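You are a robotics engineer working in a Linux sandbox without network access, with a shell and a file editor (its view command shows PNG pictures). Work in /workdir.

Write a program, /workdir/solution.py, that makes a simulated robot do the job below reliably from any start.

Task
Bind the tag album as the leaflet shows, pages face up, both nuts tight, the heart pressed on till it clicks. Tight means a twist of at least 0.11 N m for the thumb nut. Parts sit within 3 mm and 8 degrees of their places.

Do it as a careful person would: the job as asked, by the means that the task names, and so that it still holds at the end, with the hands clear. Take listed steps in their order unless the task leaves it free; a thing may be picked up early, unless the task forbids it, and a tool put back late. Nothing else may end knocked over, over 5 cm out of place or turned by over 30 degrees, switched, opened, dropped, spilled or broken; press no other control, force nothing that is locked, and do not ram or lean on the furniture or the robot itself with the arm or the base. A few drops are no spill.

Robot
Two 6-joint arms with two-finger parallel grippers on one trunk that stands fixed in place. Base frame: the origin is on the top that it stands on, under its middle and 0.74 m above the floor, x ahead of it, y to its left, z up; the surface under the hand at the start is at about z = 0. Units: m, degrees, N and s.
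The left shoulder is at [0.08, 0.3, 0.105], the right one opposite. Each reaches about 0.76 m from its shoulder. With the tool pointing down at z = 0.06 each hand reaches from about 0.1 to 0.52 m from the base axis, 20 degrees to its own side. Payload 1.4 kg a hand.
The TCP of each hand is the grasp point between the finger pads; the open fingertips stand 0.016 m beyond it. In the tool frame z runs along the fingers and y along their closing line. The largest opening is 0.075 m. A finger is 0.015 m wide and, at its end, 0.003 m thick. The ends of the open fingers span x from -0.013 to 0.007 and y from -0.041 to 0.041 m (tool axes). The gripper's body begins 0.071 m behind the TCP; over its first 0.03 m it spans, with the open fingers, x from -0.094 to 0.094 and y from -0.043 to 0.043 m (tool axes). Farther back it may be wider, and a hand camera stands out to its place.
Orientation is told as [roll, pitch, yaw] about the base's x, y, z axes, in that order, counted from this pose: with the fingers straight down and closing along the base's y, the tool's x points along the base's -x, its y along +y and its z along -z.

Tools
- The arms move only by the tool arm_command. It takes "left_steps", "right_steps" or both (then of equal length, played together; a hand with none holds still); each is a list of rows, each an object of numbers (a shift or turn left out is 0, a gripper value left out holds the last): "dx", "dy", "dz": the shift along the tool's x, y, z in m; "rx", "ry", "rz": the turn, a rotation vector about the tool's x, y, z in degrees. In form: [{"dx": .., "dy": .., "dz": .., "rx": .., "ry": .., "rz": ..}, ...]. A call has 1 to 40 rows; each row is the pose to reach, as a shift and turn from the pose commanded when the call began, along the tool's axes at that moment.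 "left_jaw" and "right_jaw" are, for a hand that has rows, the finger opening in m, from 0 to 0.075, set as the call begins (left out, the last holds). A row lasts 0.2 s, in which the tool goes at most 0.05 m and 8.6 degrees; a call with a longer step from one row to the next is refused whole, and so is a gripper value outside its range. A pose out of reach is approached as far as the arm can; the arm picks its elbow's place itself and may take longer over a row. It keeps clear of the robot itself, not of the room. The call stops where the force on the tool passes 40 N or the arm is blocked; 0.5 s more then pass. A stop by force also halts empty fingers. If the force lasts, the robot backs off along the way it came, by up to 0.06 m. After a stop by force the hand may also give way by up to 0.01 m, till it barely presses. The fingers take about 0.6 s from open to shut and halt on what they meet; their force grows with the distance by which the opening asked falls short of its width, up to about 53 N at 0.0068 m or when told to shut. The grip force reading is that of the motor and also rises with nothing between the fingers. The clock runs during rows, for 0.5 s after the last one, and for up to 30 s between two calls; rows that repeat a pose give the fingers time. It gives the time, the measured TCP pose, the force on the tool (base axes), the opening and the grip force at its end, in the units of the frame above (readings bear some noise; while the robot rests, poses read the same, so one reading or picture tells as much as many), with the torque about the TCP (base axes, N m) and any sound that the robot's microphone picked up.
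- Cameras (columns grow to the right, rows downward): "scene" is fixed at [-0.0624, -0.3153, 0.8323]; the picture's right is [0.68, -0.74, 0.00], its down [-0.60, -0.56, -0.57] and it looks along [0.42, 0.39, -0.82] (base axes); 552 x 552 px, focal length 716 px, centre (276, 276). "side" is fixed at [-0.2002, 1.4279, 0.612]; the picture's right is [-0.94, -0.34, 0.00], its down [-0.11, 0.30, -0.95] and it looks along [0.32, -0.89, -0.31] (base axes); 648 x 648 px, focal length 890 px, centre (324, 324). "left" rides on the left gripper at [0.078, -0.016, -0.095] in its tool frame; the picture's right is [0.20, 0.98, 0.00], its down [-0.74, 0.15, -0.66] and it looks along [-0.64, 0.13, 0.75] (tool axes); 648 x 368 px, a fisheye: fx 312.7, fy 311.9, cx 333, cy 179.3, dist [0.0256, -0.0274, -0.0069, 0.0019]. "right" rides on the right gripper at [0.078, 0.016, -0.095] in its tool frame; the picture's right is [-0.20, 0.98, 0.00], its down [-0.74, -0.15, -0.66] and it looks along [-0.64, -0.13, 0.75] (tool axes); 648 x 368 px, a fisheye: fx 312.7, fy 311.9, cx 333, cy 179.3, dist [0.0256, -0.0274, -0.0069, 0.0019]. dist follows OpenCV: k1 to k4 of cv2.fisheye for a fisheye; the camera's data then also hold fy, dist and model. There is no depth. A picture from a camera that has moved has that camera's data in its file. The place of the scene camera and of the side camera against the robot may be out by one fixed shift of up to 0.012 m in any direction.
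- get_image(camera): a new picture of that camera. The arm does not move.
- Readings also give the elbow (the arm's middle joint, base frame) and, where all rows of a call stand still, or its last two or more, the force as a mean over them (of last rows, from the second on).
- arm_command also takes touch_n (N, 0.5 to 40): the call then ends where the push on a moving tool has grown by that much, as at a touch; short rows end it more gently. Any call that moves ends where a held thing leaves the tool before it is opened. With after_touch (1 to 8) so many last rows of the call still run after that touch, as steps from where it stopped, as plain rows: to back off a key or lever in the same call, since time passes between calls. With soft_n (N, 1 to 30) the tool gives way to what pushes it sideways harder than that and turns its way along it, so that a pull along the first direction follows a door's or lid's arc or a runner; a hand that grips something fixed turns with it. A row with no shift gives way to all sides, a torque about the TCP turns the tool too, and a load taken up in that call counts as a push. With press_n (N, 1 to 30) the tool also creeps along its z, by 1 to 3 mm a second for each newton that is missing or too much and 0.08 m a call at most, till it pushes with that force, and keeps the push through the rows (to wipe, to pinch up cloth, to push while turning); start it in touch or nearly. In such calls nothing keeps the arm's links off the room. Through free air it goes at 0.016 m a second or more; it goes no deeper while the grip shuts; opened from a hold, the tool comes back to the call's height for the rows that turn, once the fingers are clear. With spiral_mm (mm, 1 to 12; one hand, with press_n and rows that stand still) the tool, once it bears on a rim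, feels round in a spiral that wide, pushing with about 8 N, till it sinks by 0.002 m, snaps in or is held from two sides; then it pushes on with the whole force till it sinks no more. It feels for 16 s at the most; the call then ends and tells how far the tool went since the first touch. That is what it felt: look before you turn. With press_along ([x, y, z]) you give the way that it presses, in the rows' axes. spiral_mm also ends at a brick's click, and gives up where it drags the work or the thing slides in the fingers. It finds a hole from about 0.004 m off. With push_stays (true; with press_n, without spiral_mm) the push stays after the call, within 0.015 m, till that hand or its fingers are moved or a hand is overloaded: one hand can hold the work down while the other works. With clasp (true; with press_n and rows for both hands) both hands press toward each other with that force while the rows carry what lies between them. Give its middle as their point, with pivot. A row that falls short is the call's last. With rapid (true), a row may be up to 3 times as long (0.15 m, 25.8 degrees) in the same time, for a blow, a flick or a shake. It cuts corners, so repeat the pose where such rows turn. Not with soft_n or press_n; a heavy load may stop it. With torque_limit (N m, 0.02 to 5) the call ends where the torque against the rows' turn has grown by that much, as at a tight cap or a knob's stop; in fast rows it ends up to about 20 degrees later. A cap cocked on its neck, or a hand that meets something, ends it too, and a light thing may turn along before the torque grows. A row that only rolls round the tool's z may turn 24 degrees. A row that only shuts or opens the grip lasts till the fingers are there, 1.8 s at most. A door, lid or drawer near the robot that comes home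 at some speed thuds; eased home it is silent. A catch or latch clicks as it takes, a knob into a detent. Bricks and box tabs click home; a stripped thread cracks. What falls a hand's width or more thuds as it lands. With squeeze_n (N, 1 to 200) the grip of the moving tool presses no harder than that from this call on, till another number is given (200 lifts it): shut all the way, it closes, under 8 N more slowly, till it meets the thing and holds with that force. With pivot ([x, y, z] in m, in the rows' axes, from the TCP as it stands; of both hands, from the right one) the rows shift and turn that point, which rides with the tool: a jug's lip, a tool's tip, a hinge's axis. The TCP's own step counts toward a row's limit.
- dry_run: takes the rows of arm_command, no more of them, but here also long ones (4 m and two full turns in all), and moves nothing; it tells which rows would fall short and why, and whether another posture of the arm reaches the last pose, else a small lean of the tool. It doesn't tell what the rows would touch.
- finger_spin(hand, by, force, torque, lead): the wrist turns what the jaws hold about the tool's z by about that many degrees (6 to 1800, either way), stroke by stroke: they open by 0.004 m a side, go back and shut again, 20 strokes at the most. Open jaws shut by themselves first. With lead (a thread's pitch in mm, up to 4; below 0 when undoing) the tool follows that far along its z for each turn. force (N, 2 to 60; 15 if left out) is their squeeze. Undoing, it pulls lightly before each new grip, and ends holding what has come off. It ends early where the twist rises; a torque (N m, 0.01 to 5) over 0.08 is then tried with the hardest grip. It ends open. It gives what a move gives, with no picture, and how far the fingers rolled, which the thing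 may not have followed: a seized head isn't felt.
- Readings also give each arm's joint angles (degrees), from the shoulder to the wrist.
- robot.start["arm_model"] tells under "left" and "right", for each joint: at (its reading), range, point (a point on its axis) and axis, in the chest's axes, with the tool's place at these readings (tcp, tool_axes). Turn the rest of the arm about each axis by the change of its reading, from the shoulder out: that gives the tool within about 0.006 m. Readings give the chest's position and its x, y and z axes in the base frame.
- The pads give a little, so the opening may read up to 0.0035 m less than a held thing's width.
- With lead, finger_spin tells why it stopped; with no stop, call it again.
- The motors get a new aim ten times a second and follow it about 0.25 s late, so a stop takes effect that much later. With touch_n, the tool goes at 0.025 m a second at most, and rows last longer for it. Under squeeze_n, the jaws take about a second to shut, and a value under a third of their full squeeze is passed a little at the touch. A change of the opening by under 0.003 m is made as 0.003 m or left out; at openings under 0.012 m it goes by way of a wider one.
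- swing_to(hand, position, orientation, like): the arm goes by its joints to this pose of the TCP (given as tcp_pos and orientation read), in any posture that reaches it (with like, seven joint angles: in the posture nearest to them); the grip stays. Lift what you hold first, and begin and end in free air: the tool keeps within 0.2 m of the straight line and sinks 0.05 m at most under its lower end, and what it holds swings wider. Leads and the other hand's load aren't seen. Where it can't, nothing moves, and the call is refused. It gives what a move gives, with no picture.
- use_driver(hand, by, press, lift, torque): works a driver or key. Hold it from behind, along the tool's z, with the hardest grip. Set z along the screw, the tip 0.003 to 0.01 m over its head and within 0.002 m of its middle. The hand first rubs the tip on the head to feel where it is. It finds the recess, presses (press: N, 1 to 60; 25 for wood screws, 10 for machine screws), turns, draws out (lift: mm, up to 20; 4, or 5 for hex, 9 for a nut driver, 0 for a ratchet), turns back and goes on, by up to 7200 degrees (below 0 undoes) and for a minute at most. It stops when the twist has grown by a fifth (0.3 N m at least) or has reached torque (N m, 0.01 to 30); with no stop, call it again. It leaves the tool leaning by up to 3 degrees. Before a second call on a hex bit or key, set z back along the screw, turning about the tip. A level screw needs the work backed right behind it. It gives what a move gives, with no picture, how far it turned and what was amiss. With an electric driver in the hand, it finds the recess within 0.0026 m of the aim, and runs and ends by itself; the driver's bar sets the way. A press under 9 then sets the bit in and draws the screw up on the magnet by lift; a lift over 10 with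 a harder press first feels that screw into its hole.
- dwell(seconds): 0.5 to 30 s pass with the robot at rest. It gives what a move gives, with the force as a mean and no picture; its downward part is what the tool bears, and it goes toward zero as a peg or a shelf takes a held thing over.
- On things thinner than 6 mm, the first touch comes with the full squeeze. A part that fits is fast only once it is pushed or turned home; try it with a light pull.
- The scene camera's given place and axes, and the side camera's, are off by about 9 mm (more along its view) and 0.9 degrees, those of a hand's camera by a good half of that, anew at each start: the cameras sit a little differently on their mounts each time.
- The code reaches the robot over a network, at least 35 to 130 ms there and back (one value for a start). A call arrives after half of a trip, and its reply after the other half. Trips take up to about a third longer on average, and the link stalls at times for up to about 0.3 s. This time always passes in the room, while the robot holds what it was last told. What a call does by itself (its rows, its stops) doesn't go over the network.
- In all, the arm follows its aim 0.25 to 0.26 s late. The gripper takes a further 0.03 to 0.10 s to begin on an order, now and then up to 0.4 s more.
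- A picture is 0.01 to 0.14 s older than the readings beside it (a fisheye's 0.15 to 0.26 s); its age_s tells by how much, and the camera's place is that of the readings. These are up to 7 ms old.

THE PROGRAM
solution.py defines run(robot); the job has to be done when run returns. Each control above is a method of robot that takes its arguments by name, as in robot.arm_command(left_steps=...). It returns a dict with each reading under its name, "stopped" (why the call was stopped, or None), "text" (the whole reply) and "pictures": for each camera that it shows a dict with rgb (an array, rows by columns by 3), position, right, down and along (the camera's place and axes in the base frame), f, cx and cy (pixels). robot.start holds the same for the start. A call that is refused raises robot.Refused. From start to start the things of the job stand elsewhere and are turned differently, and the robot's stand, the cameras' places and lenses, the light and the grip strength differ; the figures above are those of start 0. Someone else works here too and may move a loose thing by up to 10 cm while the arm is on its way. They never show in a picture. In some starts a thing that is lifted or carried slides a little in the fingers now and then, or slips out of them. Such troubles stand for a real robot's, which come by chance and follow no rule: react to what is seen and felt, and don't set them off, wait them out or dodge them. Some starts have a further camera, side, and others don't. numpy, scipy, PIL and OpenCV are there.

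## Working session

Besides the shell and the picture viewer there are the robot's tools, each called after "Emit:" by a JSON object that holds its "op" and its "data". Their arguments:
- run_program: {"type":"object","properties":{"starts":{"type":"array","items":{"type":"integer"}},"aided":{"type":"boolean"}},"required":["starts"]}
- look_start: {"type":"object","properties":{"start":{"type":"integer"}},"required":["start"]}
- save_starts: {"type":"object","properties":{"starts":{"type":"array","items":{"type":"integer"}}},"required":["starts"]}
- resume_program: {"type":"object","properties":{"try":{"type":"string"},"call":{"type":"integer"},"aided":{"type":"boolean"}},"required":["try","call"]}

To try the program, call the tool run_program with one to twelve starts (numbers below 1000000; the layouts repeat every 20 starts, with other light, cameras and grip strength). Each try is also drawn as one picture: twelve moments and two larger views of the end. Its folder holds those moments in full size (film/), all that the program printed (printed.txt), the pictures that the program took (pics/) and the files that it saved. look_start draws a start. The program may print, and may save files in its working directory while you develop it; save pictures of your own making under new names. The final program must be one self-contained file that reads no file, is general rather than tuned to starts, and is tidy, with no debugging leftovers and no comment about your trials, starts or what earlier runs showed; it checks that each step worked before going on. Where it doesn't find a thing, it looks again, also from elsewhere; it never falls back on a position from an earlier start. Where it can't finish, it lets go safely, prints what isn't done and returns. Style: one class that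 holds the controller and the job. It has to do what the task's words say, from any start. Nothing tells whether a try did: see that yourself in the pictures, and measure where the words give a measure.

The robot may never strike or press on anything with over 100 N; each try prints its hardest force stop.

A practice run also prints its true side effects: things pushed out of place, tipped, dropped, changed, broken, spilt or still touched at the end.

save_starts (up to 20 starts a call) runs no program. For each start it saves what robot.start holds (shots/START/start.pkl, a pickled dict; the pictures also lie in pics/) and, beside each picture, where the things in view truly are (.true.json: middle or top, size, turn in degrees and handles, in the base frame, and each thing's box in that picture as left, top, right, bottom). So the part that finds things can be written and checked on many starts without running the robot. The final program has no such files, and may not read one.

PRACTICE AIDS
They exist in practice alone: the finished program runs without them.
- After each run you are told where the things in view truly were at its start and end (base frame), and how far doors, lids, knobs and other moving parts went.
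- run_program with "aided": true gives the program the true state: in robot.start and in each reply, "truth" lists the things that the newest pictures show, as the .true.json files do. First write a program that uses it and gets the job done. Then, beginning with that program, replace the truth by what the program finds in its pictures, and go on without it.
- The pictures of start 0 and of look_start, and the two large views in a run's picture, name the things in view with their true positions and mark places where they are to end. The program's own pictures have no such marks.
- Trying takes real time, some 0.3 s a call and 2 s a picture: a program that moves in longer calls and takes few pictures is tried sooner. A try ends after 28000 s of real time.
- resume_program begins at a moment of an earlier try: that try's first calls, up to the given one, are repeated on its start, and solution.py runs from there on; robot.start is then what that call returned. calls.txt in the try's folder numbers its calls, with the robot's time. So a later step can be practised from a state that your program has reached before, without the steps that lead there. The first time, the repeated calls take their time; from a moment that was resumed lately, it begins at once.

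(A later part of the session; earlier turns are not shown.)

Emit:
{"op": "run_program", "data": {"starts": [0], "aided": true}}

```text
start 0: the program ran to its end; ended at 36 s after 46 calls; force stops 0; side effects: none; picture: runs/002_start0/film.png
truly, at the start (base frame, m): spine strip middle [0.307, -0.045, 0.021], turned 0.0 degrees; album page middle [0.377, 0.27, 0.022], turned -90.0 degrees; spine strip middle [0.307, -0.091, 0.021], turned 0.0 degrees; album page middle [0.277, 0.27, 0.022], turned -90.0 degrees; spine strip middle [0.307, -0.137, 0.021], turned 0.0 degrees; album page middle [0.472, 0.27, 0.022], turned -90.0 degrees; spine strip middle [0.307, -0.183, 0.021], turned 0.0 degrees; album front cover middle [0.467, -0.125, 0.023], turned -90.0 degrees; thumb nut middle [0.415, -0.004, 0.017], turned -146.0 degrees; thumb nut middle [0.505, 0.083, 0.017], turned 89.0 degrees; heart brad middle [0.417, 0.07, 0.018], turned 41.0 degrees; folded teal t-shirt middle [0.332, -0.334, 0.03], turned -89.0 degrees; folded teal t-shirt middle [0.338, -0.329, 0.01], turned -91.0 degrees; yellow t-shirt middle [0.364, 0.483, 0.037], its own corners (two of the hem, then the upper outer ends) [[0.378, 0.434, 0.005], [0.318, 0.452, 0.006], [0.277, 0.481, 0.005], [0.377, 0.518, 0.006]], the middle of its top edge [0.318, 0.465, 0.051], 18% lying open; t-shirt basket middle [0.352, 0.48, 0.033], turned 0.0 degrees; album kit board middle [0.372, 0.07, 0.01], turned -90.0 degrees
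truly, at the end (base frame, m): spine strip middle [0.307, -0.045, 0.021], turned 0.0 degrees; album page middle [0.377, 0.27, 0.022], turned -90.0 degrees; spine strip middle [0.307, -0.091, 0.021], turned 0.0 degrees; album page middle [0.277, 0.27, 0.022], turned -90.0 degrees; spine strip middle [0.307, -0.137, 0.021], turned 0.0 degrees; album page middle [0.472, 0.27, 0.022], turned -90.0 degrees; spine strip middle [0.307, -0.183, 0.021], turned 0.0 degrees; album front cover middle [0.467, -0.125, 0.023], turned -90.0 degrees; thumb nut middle [0.415, -0.004, 0.017], turned -146.0 degrees; thumb nut middle [0.505, 0.083, 0.017], turned 89.0 degrees; heart brad middle [0.417, 0.07, 0.018], turned 41.0 degrees; album kit board middle [0.372, 0.07, 0.01], turned -90.0 degrees; album back cover middle [0.337, 0.07, 0.029], turned -90.0 degrees; yellow t-shirt middle [0.364, 0.483, 0.037], its own corners (two of the hem, then the upper outer ends) [[0.378, 0.434, 0.005], [0.318, 0.452, 0.006], [0.277, 0.481, 0.005], [0.377, 0.518, 0.006]], the middle of its top edge [0.318, 0.465, 0.051], 18% lying open; t-shirt basket middle [0.352, 0.48, 0.033], turned 0.0 degrees; album leaflet middle [0.638, 0.053, 0.133], turned -91.0 degrees
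', 'truth', 'pictures'] 1.7775516510009766
[0.377, 0.27, 0.05] [0, 0, -90]
  t 19.7 [0.3784, 0.2701, 0.0526] [0.5, 0.2, -90.1] [-2.3, 0.2, 0.0] [13.2, 13.7, 0.0, 106.0, 60.0, 90.3, -76.9] None []
  t 20.8 [0.3782, 0.2699, 0.0527] [0.4, 0.2, -90.2] [0.0, 0.6, 0.1] [13.3, 13.6, 0.0, 106.0, 60.0, 90.3, -76.9] None []
['stopped', 'text', 'taken', 'truth', 'pictures'] 1.4257962703704834
[0.35, 0.27, 0.12] [0, 0, 0]
  t 22.2 [0.3493, 0.2681, 0.1191] [0.0, 0.0, -0.3] [2.0, 0.2, 1.6] [5.5, 13.7, 0.0, 90.5, 75.7, 90.0, 5.2] None []
  t 23.4 [0.3494, 0.2694, 0.119] [0.0, 0.0, -0.1] [-0.3, -0.6, -0.7] [5.3, 13.8, 0.0, 90.5, 75.8, 90.0, 5.2] None []
['stopped', 'text', 'taken', 'truth', 'pictures'] 1.7783281803131104
[0.307, -0.137, 0.1] [0, 0, 0]
  t 24.6 [0.3074, -0.135, 0.0994] [0.2, 0.3, 0.2] [2.7, 1.9, 0.4] [29.4, 14.0, 0.0, 94.7, 71.4, 89.7, 29.2] None []
  t 25.8 [0.3068, -0.135, 0.0992] [0.2, 0.4, 0.3] [1.4, 0.8, 0.5] [29.4, 14.1, 0.0, 94.7, 71.5, 89.6, 29.1] None []
['stopped', 'text', 'taken', 'truth', 'pictures'] 1.6914467811584473
[0.307, -0.137, 0.05] [0, 0, 0]
  t 26.8 [0.3069, -0.1346, 0.0526] [0.5, -0.1, 0.2] [-0.3, 0.4, 0.6] [29.5, 15.4, 0.0, 103.7, 60.5, 89.6, 29.2] None []
  t 27.9 [0.3067, -0.1345, 0.0527] [0.5, -0.1, 0.2] [-0.6, 0.8, -0.5] [29.5, 15.3, 0.0, 103.7, 60.6, 89.6, 29.2] None []
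['stopped', 'text', 'taken', 'truth', 'pictures'] 1.5862510204315186
[0.467, -0.125, 0.07] [0, 0, 90]
  t 29.4 [0.4676, -0.1233, 0.0716] [-0.6, -0.2, 90.1] [1.5, 1.0, -0.2] [28.5, 45.9, 0.0, 52.6, 80.9, 90.1, -61.6] None []
  t 30.6 [0.4674, -0.1234, 0.0713] [-0.5, -0.2, 90.0] [-1.8, 0.0, -0.5] [28.5, 45.9, 0.0, 52.6, 80.9, 90.1, -61.6] None []
['stopped', 'text', 'taken', 'truth', 'pictures'] 1.7789576053619385
refused [0.467, -0.125, 0.07] [15, 0, 90] it found no way there; nothing moved
[0.415, -0.02, 0.05] [0, 0, 40]
  t 32.0 [0.415, -0.0199, 0.0508] [0.1, -0.6, 40.1] [-3.5, -2.8, -1.2] [38.4, 59.2, 0.0, 32.9, 87.4, 89.9, -1.7] None []
  t 33.1 [0.4149, -0.0194, 0.0509] [0.1, -0.7, 40.2] [-1.9, -1.7, -0.9] [38.4, 59.2, 0.0, 32.9, 87.3, 89.8, -1.8] None []
['stopped', 'text', 'taken', 'truth', 'pictures'] 1.4993009567260742
[0.42, -0.03, 0.16] [0, -30, 0]
  t 34.4 [0.4207, -0.03, 0.1651] [0.6, -30.6, -0.2] [1.1, 0.3, 1.2] [40.5, 26.1, 0.0, 64.8, 64.5, 108.9, 36.4] None []
  t 35.5 [0.4207, -0.0301, 0.165] [0.6, -30.6, -0.1] [0.1, -0.7, 0.2] [40.5, 26.2, 0.0, 64.8, 64.5, 108.9, 36.4] None []
['stopped', 'text', 'taken', 'truth', 'pictures'] 1.3297789096832275
```

```bash
cd /workdir; ls runs/002_start0 runs/002_start0/pics | head -80; cut -c1-260 runs/002_start0/printed.txt | head -75; head -5 runs/002_start0/calls.txt
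```

```text
runs/002_start0:
calls.txt
film
film.png
pics
printed.txt
solution.py

runs/002_start0/pics:
000_left.json
000_left.png
000_right.json
000_right.png
000_scene.json
000_scene.png
000_side.json
000_side.png
005_left.json
005_left.png
010_left.json
010_left.png
013_left.json
013_left.png
016_left.json
016_left.png
020_left.json
020_left.png
024_left.json
024_left.png
027_left.json
027_left.png
030_left.json
030_left.png
034_left.json
034_left.png
037_right.json
037_right.png
041_right.json
041_right.png
044_right.json
044_right.png
049_right.json
049_right.png
052_right.json
052_right.png
dict_keys(['stopped', 'text', 't', 'left_tcp_pos', 'left_orientation', 'left_force', 'left_wrist_torque', 'left_gripper_width', 'left_grasp_force', 'left_joint angles', 'left_elbow', 'right_tcp_pos', 'right_orientation', 'right_force', 'right_wrist_torque', 'r
t: 0.8
left_tcp_pos: [0.3978, 0.2974, 0.1309]
left_orientation: [-0.2, 1.0, 0.1]
left_force: [3.0, -0.7, 0.7]
left_wrist_torque: [0.02, -0.06, 0.0]
left_gripper_width: 0.0751
left_grasp_force: 0.0
left_joint angles: [0.3, 25.9, 0.0, 71.5, 83.6, 89.8, 0.4]
left_elbow: [0.1949, 0.299, 0.3422]
right_tcp_pos: [0.3979, -0.2964, 0.1185]
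right_orientation: [0.2, 1.9, 0.0]
right_force: [0.1, 0.7, -0.7]
right_wrist_torque: [0.0, 0.03, -0.01]
right_gripper_width: 0.0751
right_grasp_force: 0.1
right_joint angles: [0.4, 26.6, 0.0, 73.5, 81.9, 89.7, 0.5]
right_elbow: [0.1979, -0.2991, 0.3409]
left joints allow a turn about the tool's z of: [120.0, -120.0]
chest position: [0.0, -0.0001, 0.1051]
chest axes: [[1.0, 0.0, 0.0], [0.0, 1.0, 0.0], [0.0, 0.0, 1.0]]
  t 0.8 [0.3978, 0.2974, 0.1309] [-0.2, 1.0, 0.1] [3.0, -0.7, 0.7] [0.3, 25.9, 0.0, 71.5, 83.6, 89.8, 0.4] None []
0.2782557010650635
left hand would fall short: row 1 (row 1: joint 4 at its end (1 is at the shoulder); short by 0.169 m and 0.0 degrees; no clear posture reaches the last pose from here; it does with the tool turned by [0.0, -30.0, 0.0] degrees about the base axes)
[0.38, 0.12, 0.1] [0, 0, -30]
  t 2.1 [0.379, 0.1168, 0.101] [-0.2, -0.5, -30.3] [-3.2, 1.7, -2.2] [29.9, 31.5, 0.0, 69.7, 78.4, 89.8, -0.4] None []
  t 3.2 [0.3787, 0.1168, 0.1012] [-0.2, -0.5, -30.3] [-1.4, 0.8, -0.3] [29.9, 31.4, 0.0, 69.7, 78.4, 89.8, -0.4] None []
['stopped', 'text', 'taken', 'truth', 'pictures'] 1.4868450164794922
refused [0.4, 0.08, 0.07] [0, 10, -30] it found no way there; nothing moved
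[0.337, 0.07, 0.07] [0, 0, -90]
  t 4.5 [0.3372, 0.0698, 0.0693] [-0.3, -0.1, -89.8] [3.6, -4.0, -0.2] [44.6, 27.1, 0.0, 83.6, 69.5, 89.7, -45.2] None []
  t 5.7 [0.3368, 0.0698, 0.0691] [-0.4, 0.0, -89.8] [1.2, -2.0, 0.2] [44.6, 27.1, 0.0, 83.6, 69.6, 89.7, -45.2] None []
['stopped', 'text', 'taken', 'truth', 'pictures'] 1.611382007598877
[0.38, 0.11, 0.06] [0, 0, 0]
  t 7.0 [0.3795, 0.11, 0.0607] [-0.1, -0.3, 0.1] [-2.5, 0.8, -1.1] [27.6, 31.5, 0.0, 78.8, 69.4, 90.0, 27.7] None []
  t 8.2 [0.3794, 0.11, 0.0608] [-0.1, -0.3, 0.0] [-1.7, 0.1, 0.2] [27.6, 31.5, 0.0, 78.8, 69.4, 90.1, 27.6] None []
['stopped', 'text', 'taken', 'truth', 'pictures'] 1.5740666389465332
[0.44, 0.07, 0.05] [0, 0, 0]
  t 9.5 [0.4405, 0.0708, 0.0525] [-0.2, -0.4, 0.1] [-7.0, 4.5, -1.7] [28.4, 52.6, 0.0, 44.8, 82.1, 90.0, 28.4] None []
  t 10.6 [0.441, 0.0708, 0.0528] [-0.3, -0.5, 0.1] [-1.8, 0.8, -0.6] [28.3, 52.6, 0.0, 44.8, 82.0, 90.0, 28.4] None []
['stopped', 'text', 'taken', 'truth', 'pictures'] 1.7419071197509766
[0.4, 0.17, 0.14] [0, -30, 0]
  t 12.2 [0.4011, 0.1679, 0.1396] [-0.5, -29.6, 0.1] [3.9, -1.0, 1.6] [23.8, 4.0, 0.0, 99.0, 49.3, 101.1, 21.0] None []
  t 13.3 [0.3997, 0.169, 0.139] [-0.3, -29.7, 0.1] [1.5, -0.4, -0.2] [23.8, 3.5, 0.0, 99.7, 49.1, 101.3, 21.0] None []
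['stopped', 'text', 'taken', 'truth', 'pictures'] 1.847827672958374
[0.43, 0.07, 0.18] [0, -25, 0]
  t 14.7 [0.4296, 0.0709, 0.1809] [-0.4, -25.3, 0.0] [-4.5, 3.8, -3.7] [33.9, 27.3, 0.0, 58.1, 73.0, 103.4, 31.3] None []
  t 15.8 [0.4301, 0.0705, 0.1809] [-0.3, -25.1, -0.1] [-1.6, 1.3, -1.6] [33.9, 27.8, 0.0, 57.3, 73.5, 103.4, 31.2] None []
['stopped', 'text', 'taken', 'truth', 'pictures'] 1.705265998840332
[0.377, 0.27, 0.1] [0, 0, -90]
  t 17.4 [0.3782, 0.2695, 0.0994] [-0.2, 0.4, -89.8] [4.7, -0.8, 1.2] [13.4, 12.4, 0.0, 96.7, 71.2, 90.3, -76.5] None []
  t 18.6 [0.3773, 0.2701, 0.0996] [-0.2, 0.4, -90.1] [1.7, 0.6, 0.1] [13.3, 12.2, 0.0, 97.0, 71.1, 90.3, -76.8] None []
['stopped', 'text', 'taken', 'truth', 'pictures'] 1.7775516510009766
[0.377, 0.27, 0.05] [0, 0, -90]
  t 19.7 [0.3784, 0.2701, 0.0526] [0.5, 0.2, -90.1] [-2.3, 0.2, 0.0] [13.2, 13.7, 0.0, 106.0, 60.0, 90.3, -76.9] None []
  t 20.8 [0.3782, 0.2699, 0.0527] [0.4, 0.2, -90.2] [0.0, 0.6, 0.1] [13.3, 13.6, 0.0, 106.0, 60.0, 90.3, -76.9] None []
['stopped', 'text', 'taken', 'truth', 'pictures'] 1.4257962703704834
[0.35, 0.27, 0.12] [0, 0, 0]
  t 22.2 [0.3493, 0.2681, 0.1191] [0.0, 0.0, -0.3] [2.0, 0.2, 1.6] [5.5, 13.7, 0.0, 90.5, 75.7, 90.0, 5.2] None []
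  t 23.4 [0.3494, 0.2694, 0.119] [0.0, 0.0, -0.1] [-0.3, -0.6, -0.7] [5.3, 13.8, 0.0, 90.5, 75.8, 90.0, 5.2] None []
['stopped', 'text', 'taken', 'truth', 'pictures'] 1.7783281803131104
[0.307, -0.137, 0.1] [0, 0, 0]
  t 24.6 [0.3074, -0.135, 0.0994] [0.2, 0.3, 0.2] [2.7, 1.9, 0.4] [29.4, 14.0, 0.0, 94.7, 71.4, 89.7, 29.2] None []
  t 25.8 [0.3068, -0.135, 0.0992] [0.2, 0.4, 0.3] [1.4, 0.8, 0.5] [29.4, 14.1, 0.0, 94.7, 71.5, 89.6, 29.1] None []
['stopped', 'text', 'taken', 'truth', 'pictures'] 1.6914467811584473
[0.307, -0.137, 0.05] [0, 0, 0]
  t 26.8 [0.3069, -0.1346, 0.0526] [0.5, -0.1, 0.2] [-0.3, 0.4, 0.6] [29.5, 15.4, 0.0, 103.7, 60.5, 89.6, 29.2] None []
  t 27.9 [0.3067, -0.1345, 0.0527] [0.5, -0.1, 0.2] [-0.6, 0.8, -0.5] [29.5, 15.3, 0.0, 103.7, 60.6, 89.6, 29.2] None []
['stopped', 'text', 'taken', 'truth', 'pictures'] 1.5862510204315186
[0.467, -0.125, 0.07] [0, 0, 90]
  t 29.4 [0.4676, -0.1233, 0.0716] [-0.6, -0.2, 90.1] [1.5, 1.0, -0.2] [28.5, 45.9, 0.0, 52.6, 80.9, 90.1, -61.6] None []
  t 30.6 [0.4674, -0.1234, 0.0713] [-0.5, -0.2, 90.0] [-1.8, 0.0, -0.5] [28.5, 45.9, 0.0, 52.6, 80.9, 90.1, -61.6] None []
['stopped', 'text', 'taken', 'truth', 'pictures'] 1.7789576053619385
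refused [0.467, -0.125, 0.07] [15, 0, 90] it found no way there; nothing moved
[0.415, -0.02, 0.05] [0, 0, 40]
1 0.8 s arm_command
2 0.9 s dry_run
3 2.1 s swing_to
4 3.2 s dwell
5 3.3 s get_image
```

```bash
cd /workdir; cat > mont.py <<'EOF'
import sys,glob
from PIL import Image, ImageDraw
def mont(files,out,cols=2,scale=1.0):
    ims=[Image.open(f).convert('RGB') for f in files]
    w=int(max(i.size[0] for i in ims)*scale);h=int(max(i.size[1] for i in ims)*scale)
    rows=(len(ims)+cols-1)//cols
    W=Image.new('RGB',(w*cols,h*rows))
    for k,(i,f) in enumerate(zip(ims,files)):
        i=i.resize((int(i.size[0]*scale),int(i.size[1]*scale)),Image.LANCZOS)
        ImageDraw.Draw(i).text((3,3),f.split('/')[-1],fill=(255,255,0))
        W.paste(i,((k%cols)*w,(k//cols)*h))
    W.save(out)
if __name__=='__main__':
    mont(sys.argv[4:],sys.argv[1],int(sys.argv[2]),float(sys.argv[3]))
EOF
P=runs/002_start0/pics; python3 mont.py v/a.png 2 1.5 $P/005_left.png $P/010_left.png $P/013_left.png $P/016_left.png $P/020_left.png $P/024_left.png;  python3 mont.py v/b.png 2 1.5 $P/027_left.png $P/030_left.png $P/037_right.png $P/041_right.png $P/044_right.png $P/049_right.png
```

```text
(no output)
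```

View /workdir/v/a.png

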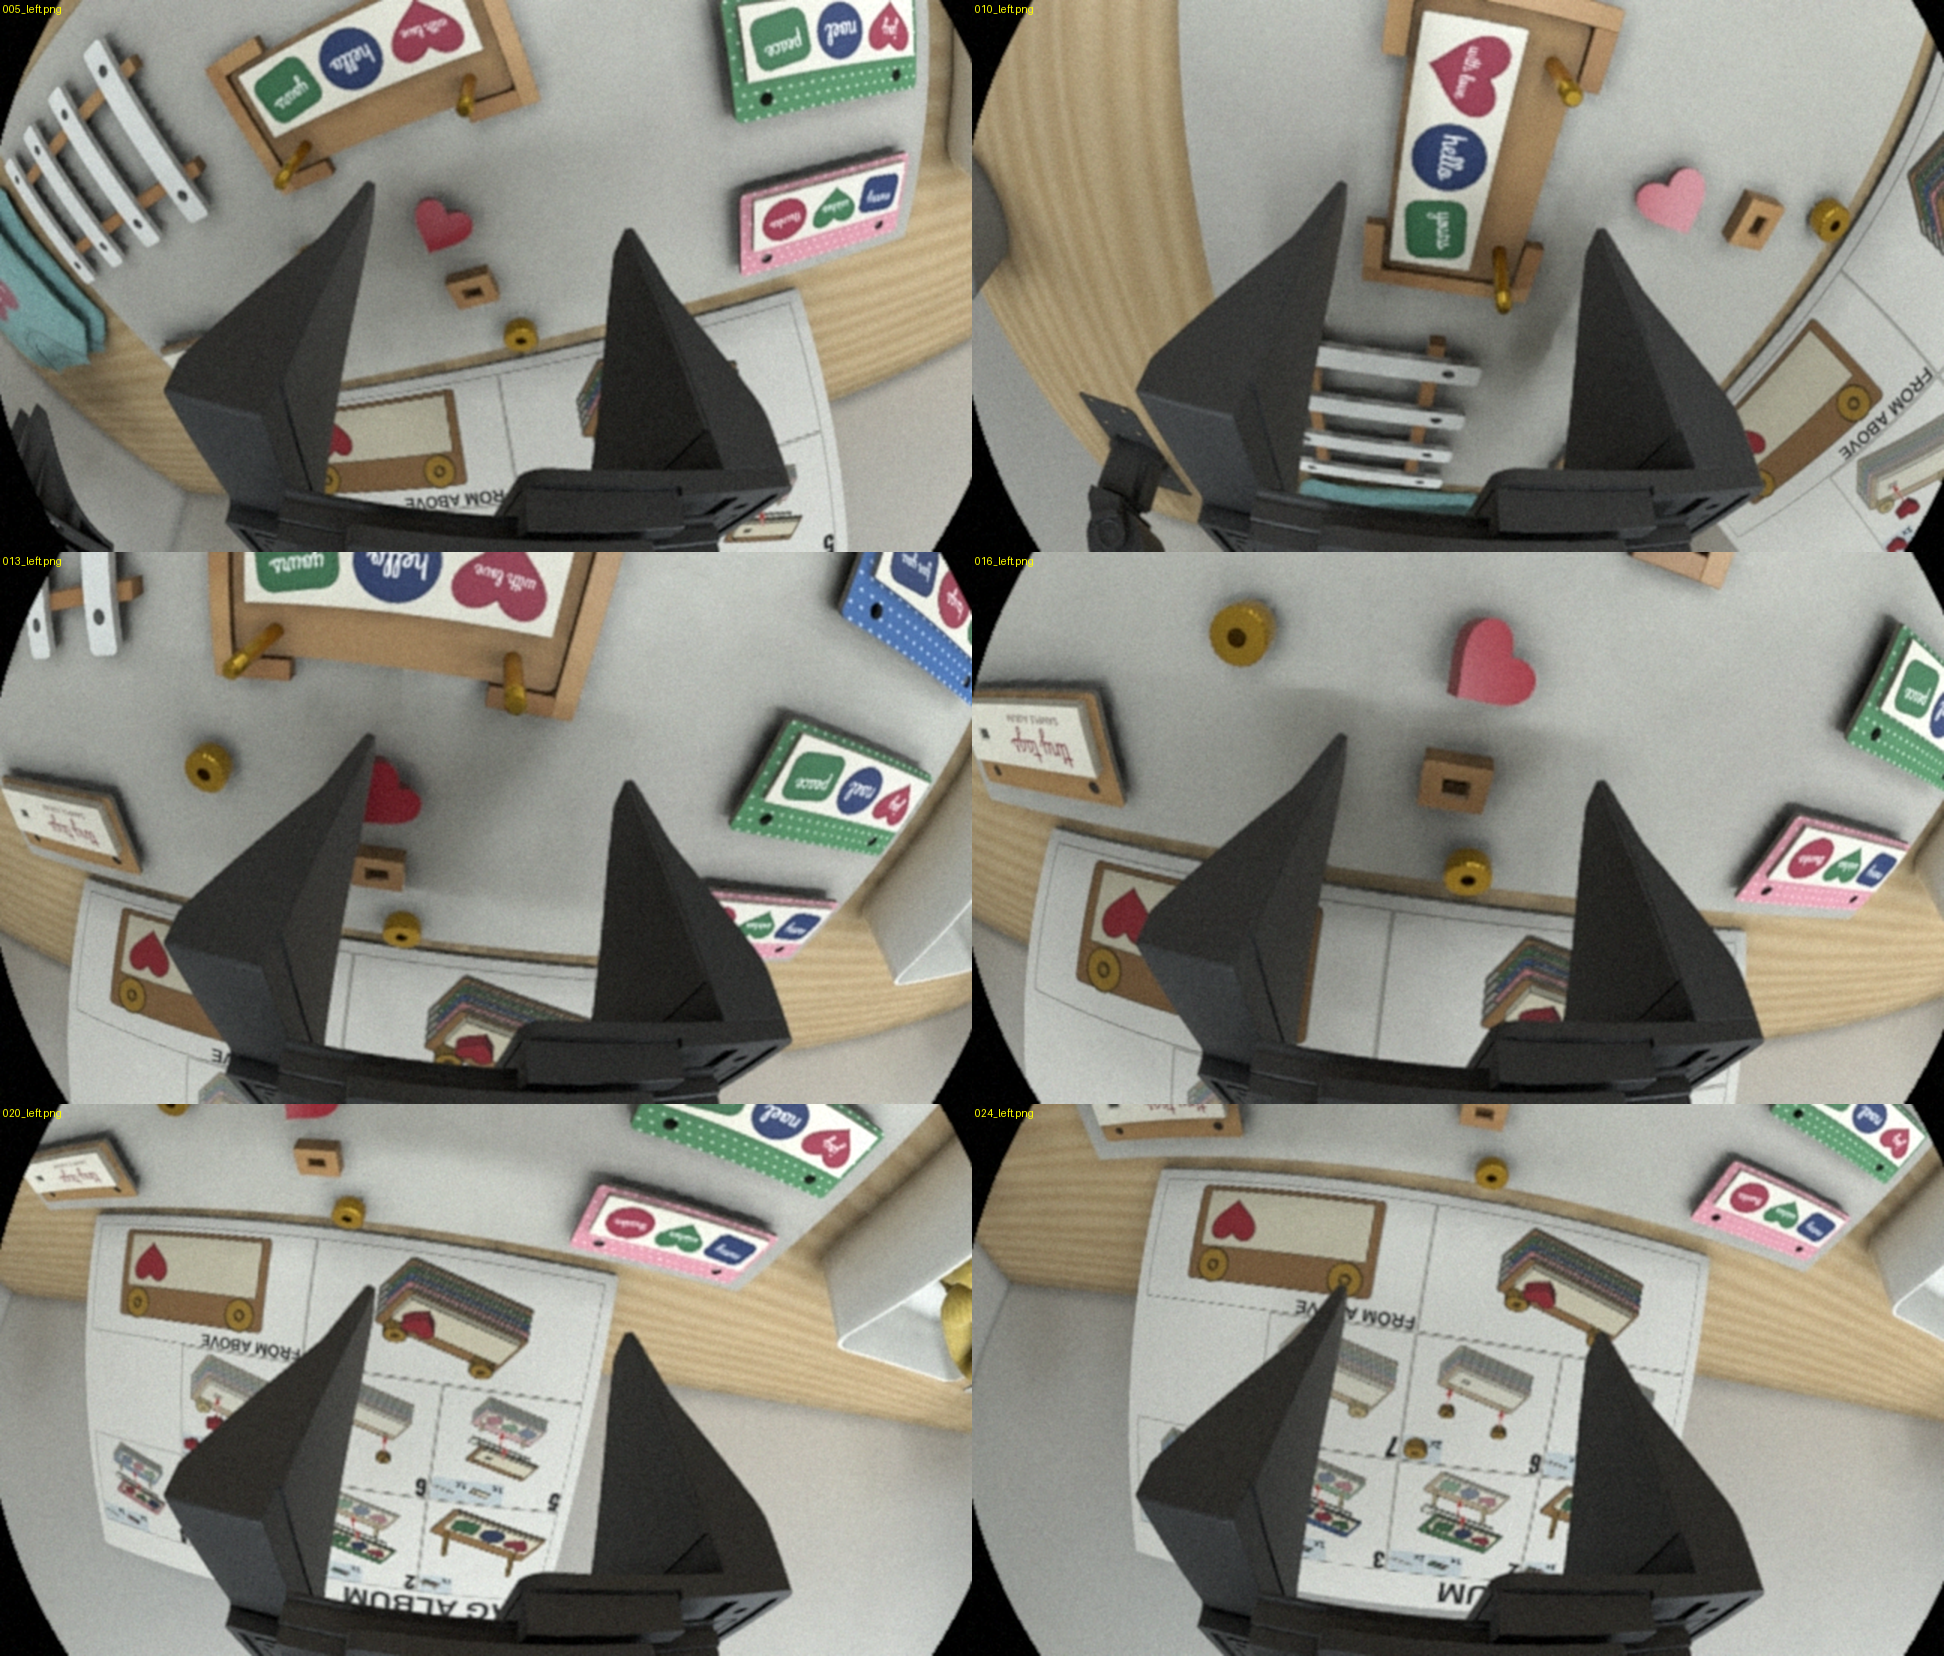

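View /workdir/v/b.png

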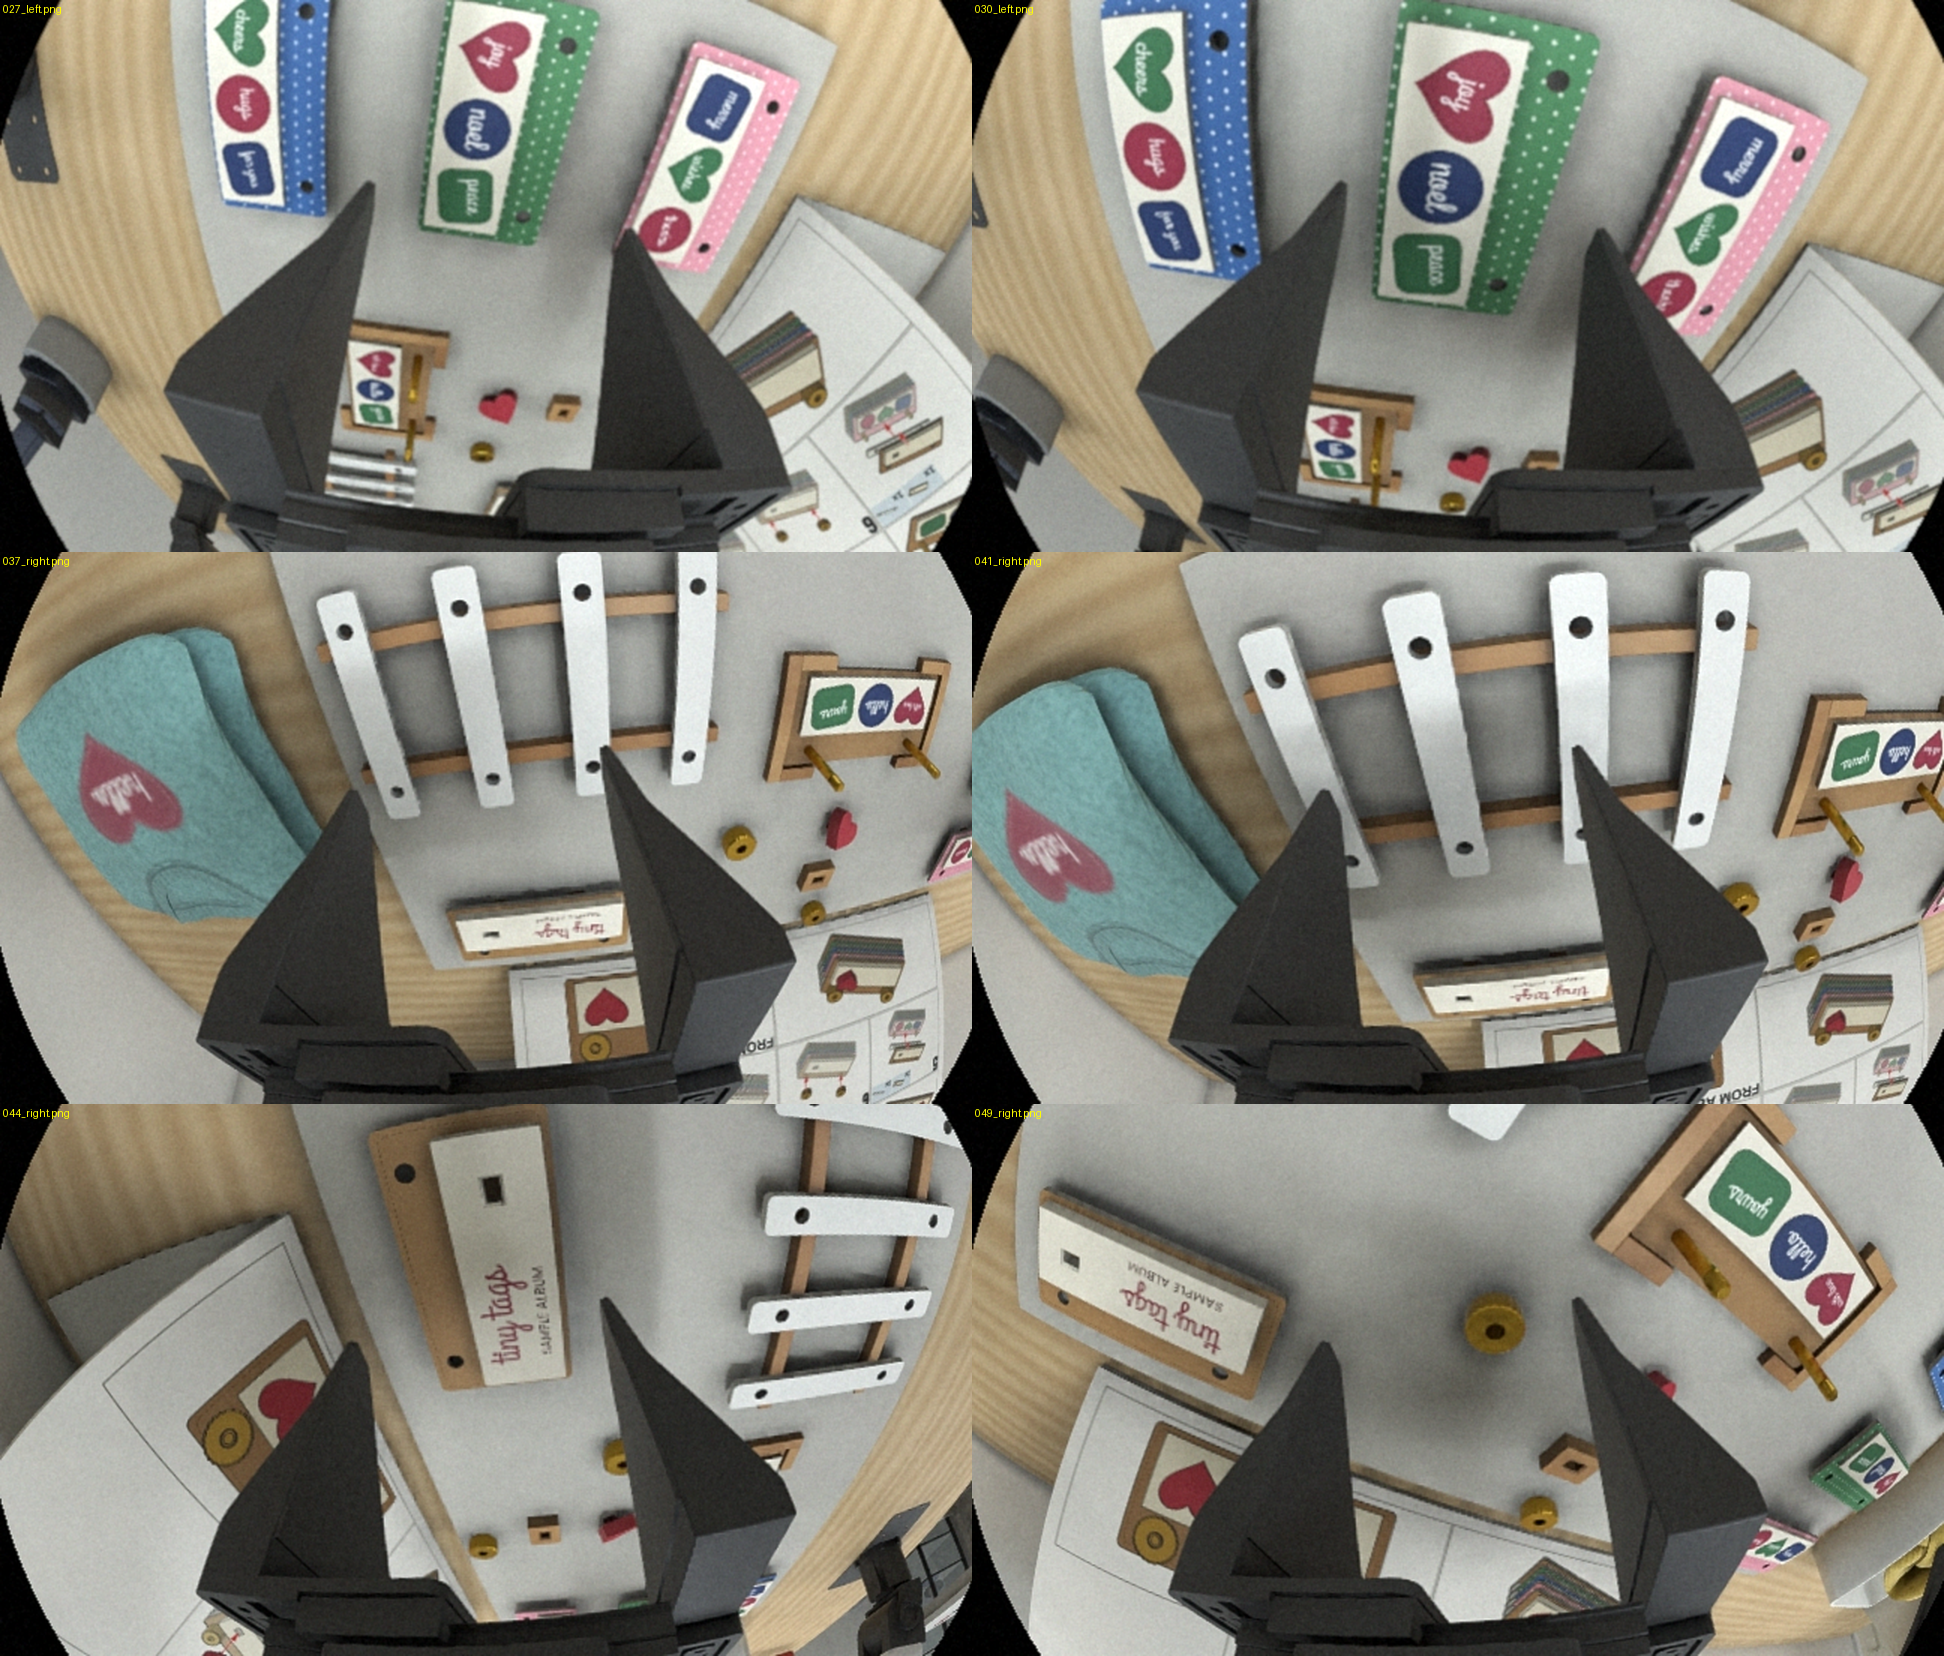

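```bash
cd /workdir; python3 -c "
from PIL import Image
P='runs/002_start0/pics/'
cr=[('013_left',(130,20,230,120)),('013_left',(300,30,400,130)),('049_right',(445,65,545,165)),('010_left',(350,10,450,110)),('016_left',(130,5,230,105)),('016_left',(290,30,400,140)),('049_right',(300,95,400,195)),('044_right',(250,10,370,130))]
W=Image.new('RGB',(2000,1000))
for k,(f,b) in enumerate(cr):
    W.paste(Image.open(P+f+'.png').crop(b).resize((500,500),Image.BICUBIC),((k%4)*500,(k//4)*500))
W.save('v/a.png')
"
```

```text
(no output)
```

View /workdir/v/a.png

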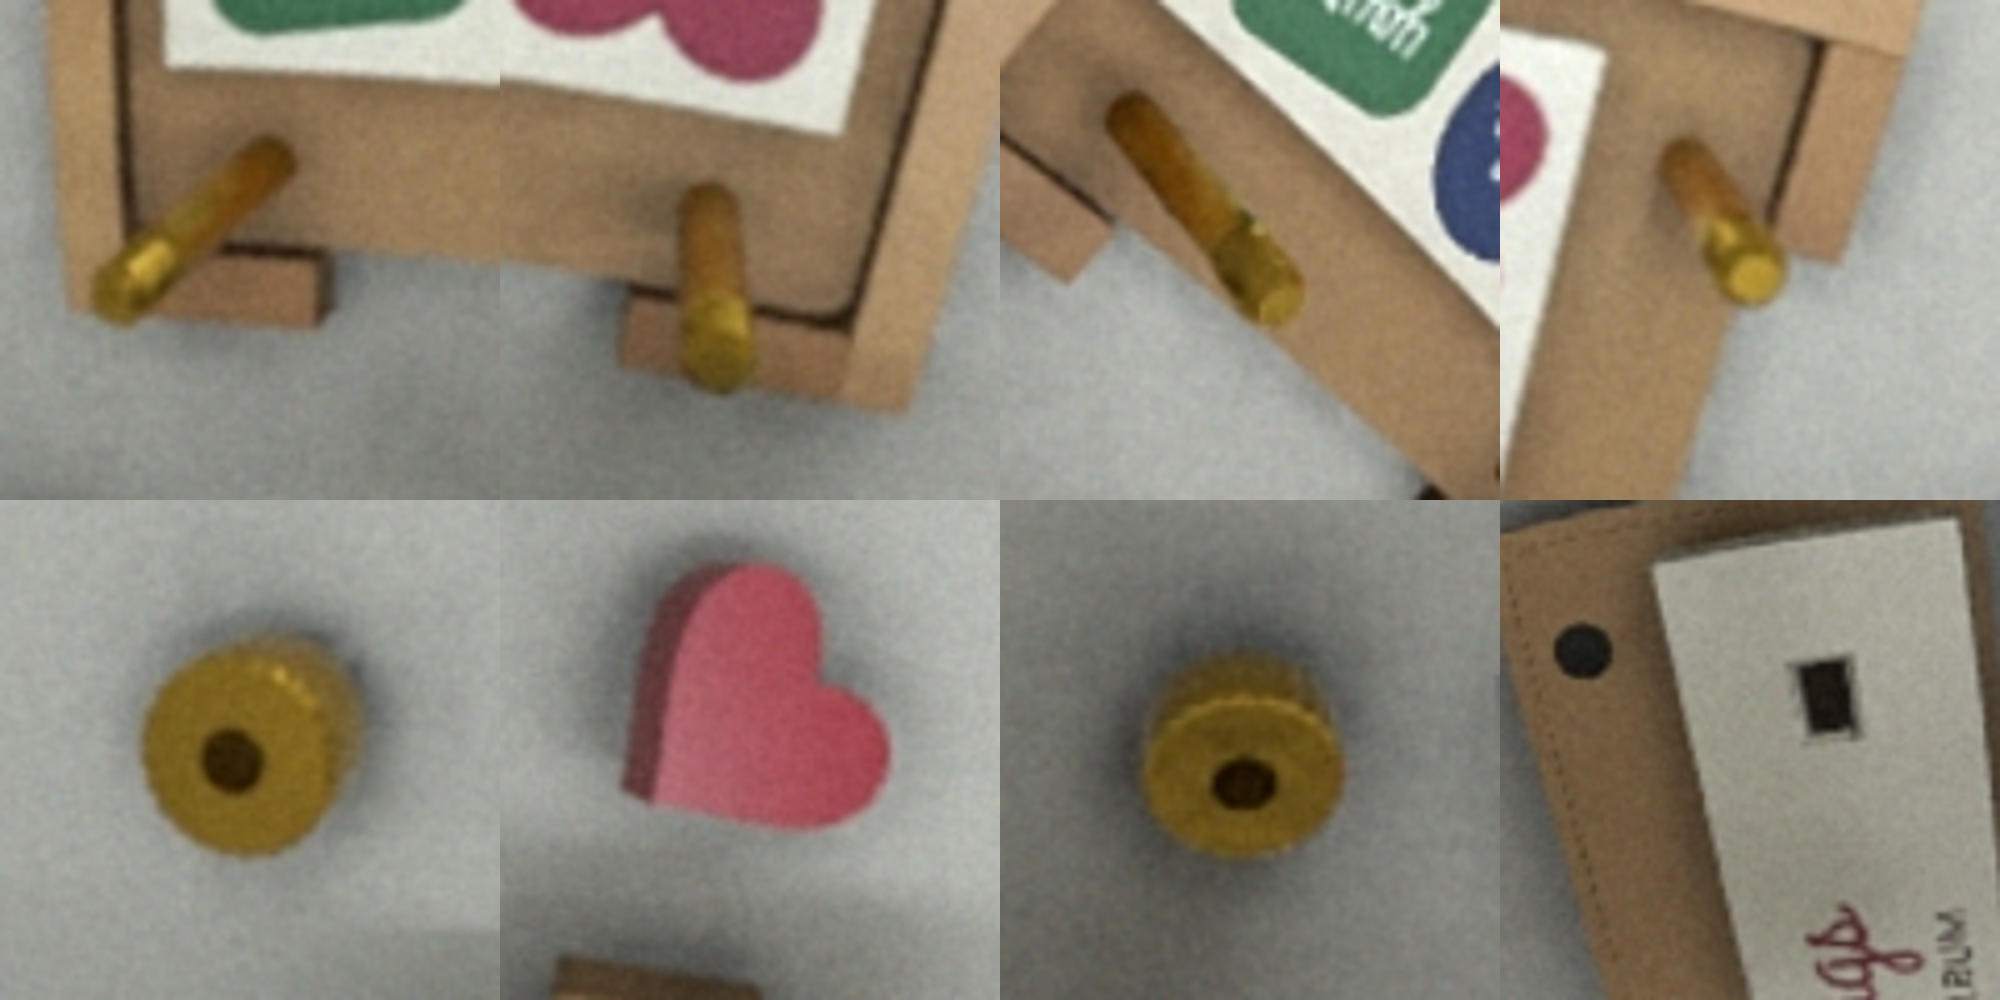

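```bash
cd /workdir; cat > tk.py <<'EOF'
import numpy as np, cv2, json, glob, pickle
from PIL import Image
from scipy.spatial.transform import Rotation as Rot
def load(f):
    d=json.load(open(f.replace('.png','.json')))
    d={k:(np.array(v) if isinstance(v,list) else v) for k,v in d.items()}
    d['rgb']=np.array(Image.open(f).convert('RGB')); return d
def camT(p):
    T=np.eye(4); M=np.stack([p['right'],p['down'],p['along']],1); u,_,v=np.linalg.svd(M); T[:3,:3]=u@v; T[:3,3]=p['position']; return T
def projc(p,X):
    if 'dist' in p:
        r=np.hypot(X[...,0],X[...,1])+1e-12; t=np.arctan2(r,X[...,2]); k=p['dist']; t2=t*t
        d=t*(1+t2*(k[0]+t2*(k[1]+t2*(k[2]+t2*k[3]))))/r
        return np.stack([p['cx']+p['f']*d*X[...,0],p['cy']+p['fy']*d*X[...,1]],-1)
    return np.stack([p['cx']+p['f']*X[...,0]/X[...,2],p['cy']+p['f']*X[...,1]/X[...,2]],-1)
def proj(p,T,X): return projc(p,(X-T[:3,3])@T[:3,:3])
def rays(p,uv):
    uv=np.asarray(uv,float)
    x=(uv[...,0]-p['cx'])/p['f']; y=(uv[...,1]-p['cy'])/p.get('fy',p['f'])
    if 'dist' not in p:
        v=np.stack([x,y,np.ones_like(x)],-1); return v/np.linalg.norm(v,axis=-1,keepdims=True)
    rd=np.hypot(x,y)+1e-12; t=rd.copy(); k=p['dist']
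    for _ in range(12):
        t2=t*t; t=rd/(1+t2*(k[0]+t2*(k[1]+t2*(k[2]+t2*k[3]))))
    return np.stack([np.sin(t)*x/rd,np.sin(t)*y/rd,np.cos(t)],-1)
def ortho(p,T,x0,x1,y0,y1,z,res):
    # up=+x, left=+y
    xs=np.arange(x1,x0,-res); ys=np.arange(y1,y0,-res)
    X=np.stack(np.broadcast_arrays(xs[:,None],ys[None,:],z),-1)
    uv=proj(p,T,X).astype(np.float32)
    return cv2.remap(p['rgb'],uv[...,0],uv[...,1],cv2.INTER_CUBIC)
def expT(v):
    T=np.eye(4); T[:3,:3]=Rot.from_rotvec(v[3:]).as_matrix(); T[:3,3]=v[:3]; return T
def logT(T): return np.r_[T[:3,3],Rot.from_matrix(T[:3,:3]).as_rotvec()]
EOF
cat > t1.py <<'EOF'
from tk import *
P='runs/002_start0/pics/'
o=[]
for f in ['000_scene','027_left','010_left','037_right','044_right','005_left']:
    p=load(P+f+'.png'); im=ortho(p,camT(p),0.2,0.55,-0.23,0.37,0.023,0.0007).copy()
    def rect(cx,cy,a,b):
        q=np.array([[(0.37-(cy+sy*b/2))/0.0007,(0.55-(cx+sx*a/2))/0.0007] for sx,sy in[(1,1),(1,-1),(-1,-1),(-1,1)]])
        cv2.polylines(im,[np.round(q).astype(np.int32)],True,(255,0,255),1)
    for c in [(0.277,0.27),(0.377,0.27),(0.472,0.27),(0.467,-0.125),(0.337,0.07)]: rect(*c,0.056,0.112)
    for y in(-0.045,-0.091,-0.137,-0.183): rect(0.307,y,0.112,0.016)
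    rect(0.372,0.07,0.3,0.56)
    o.append(im)
Image.fromarray(np.vstack([np.hstack(o[i:i+2]) for i in(0,2,4)])).save('v/a.png')
EOF
python3 t1.py
```

```text
(no output)
```

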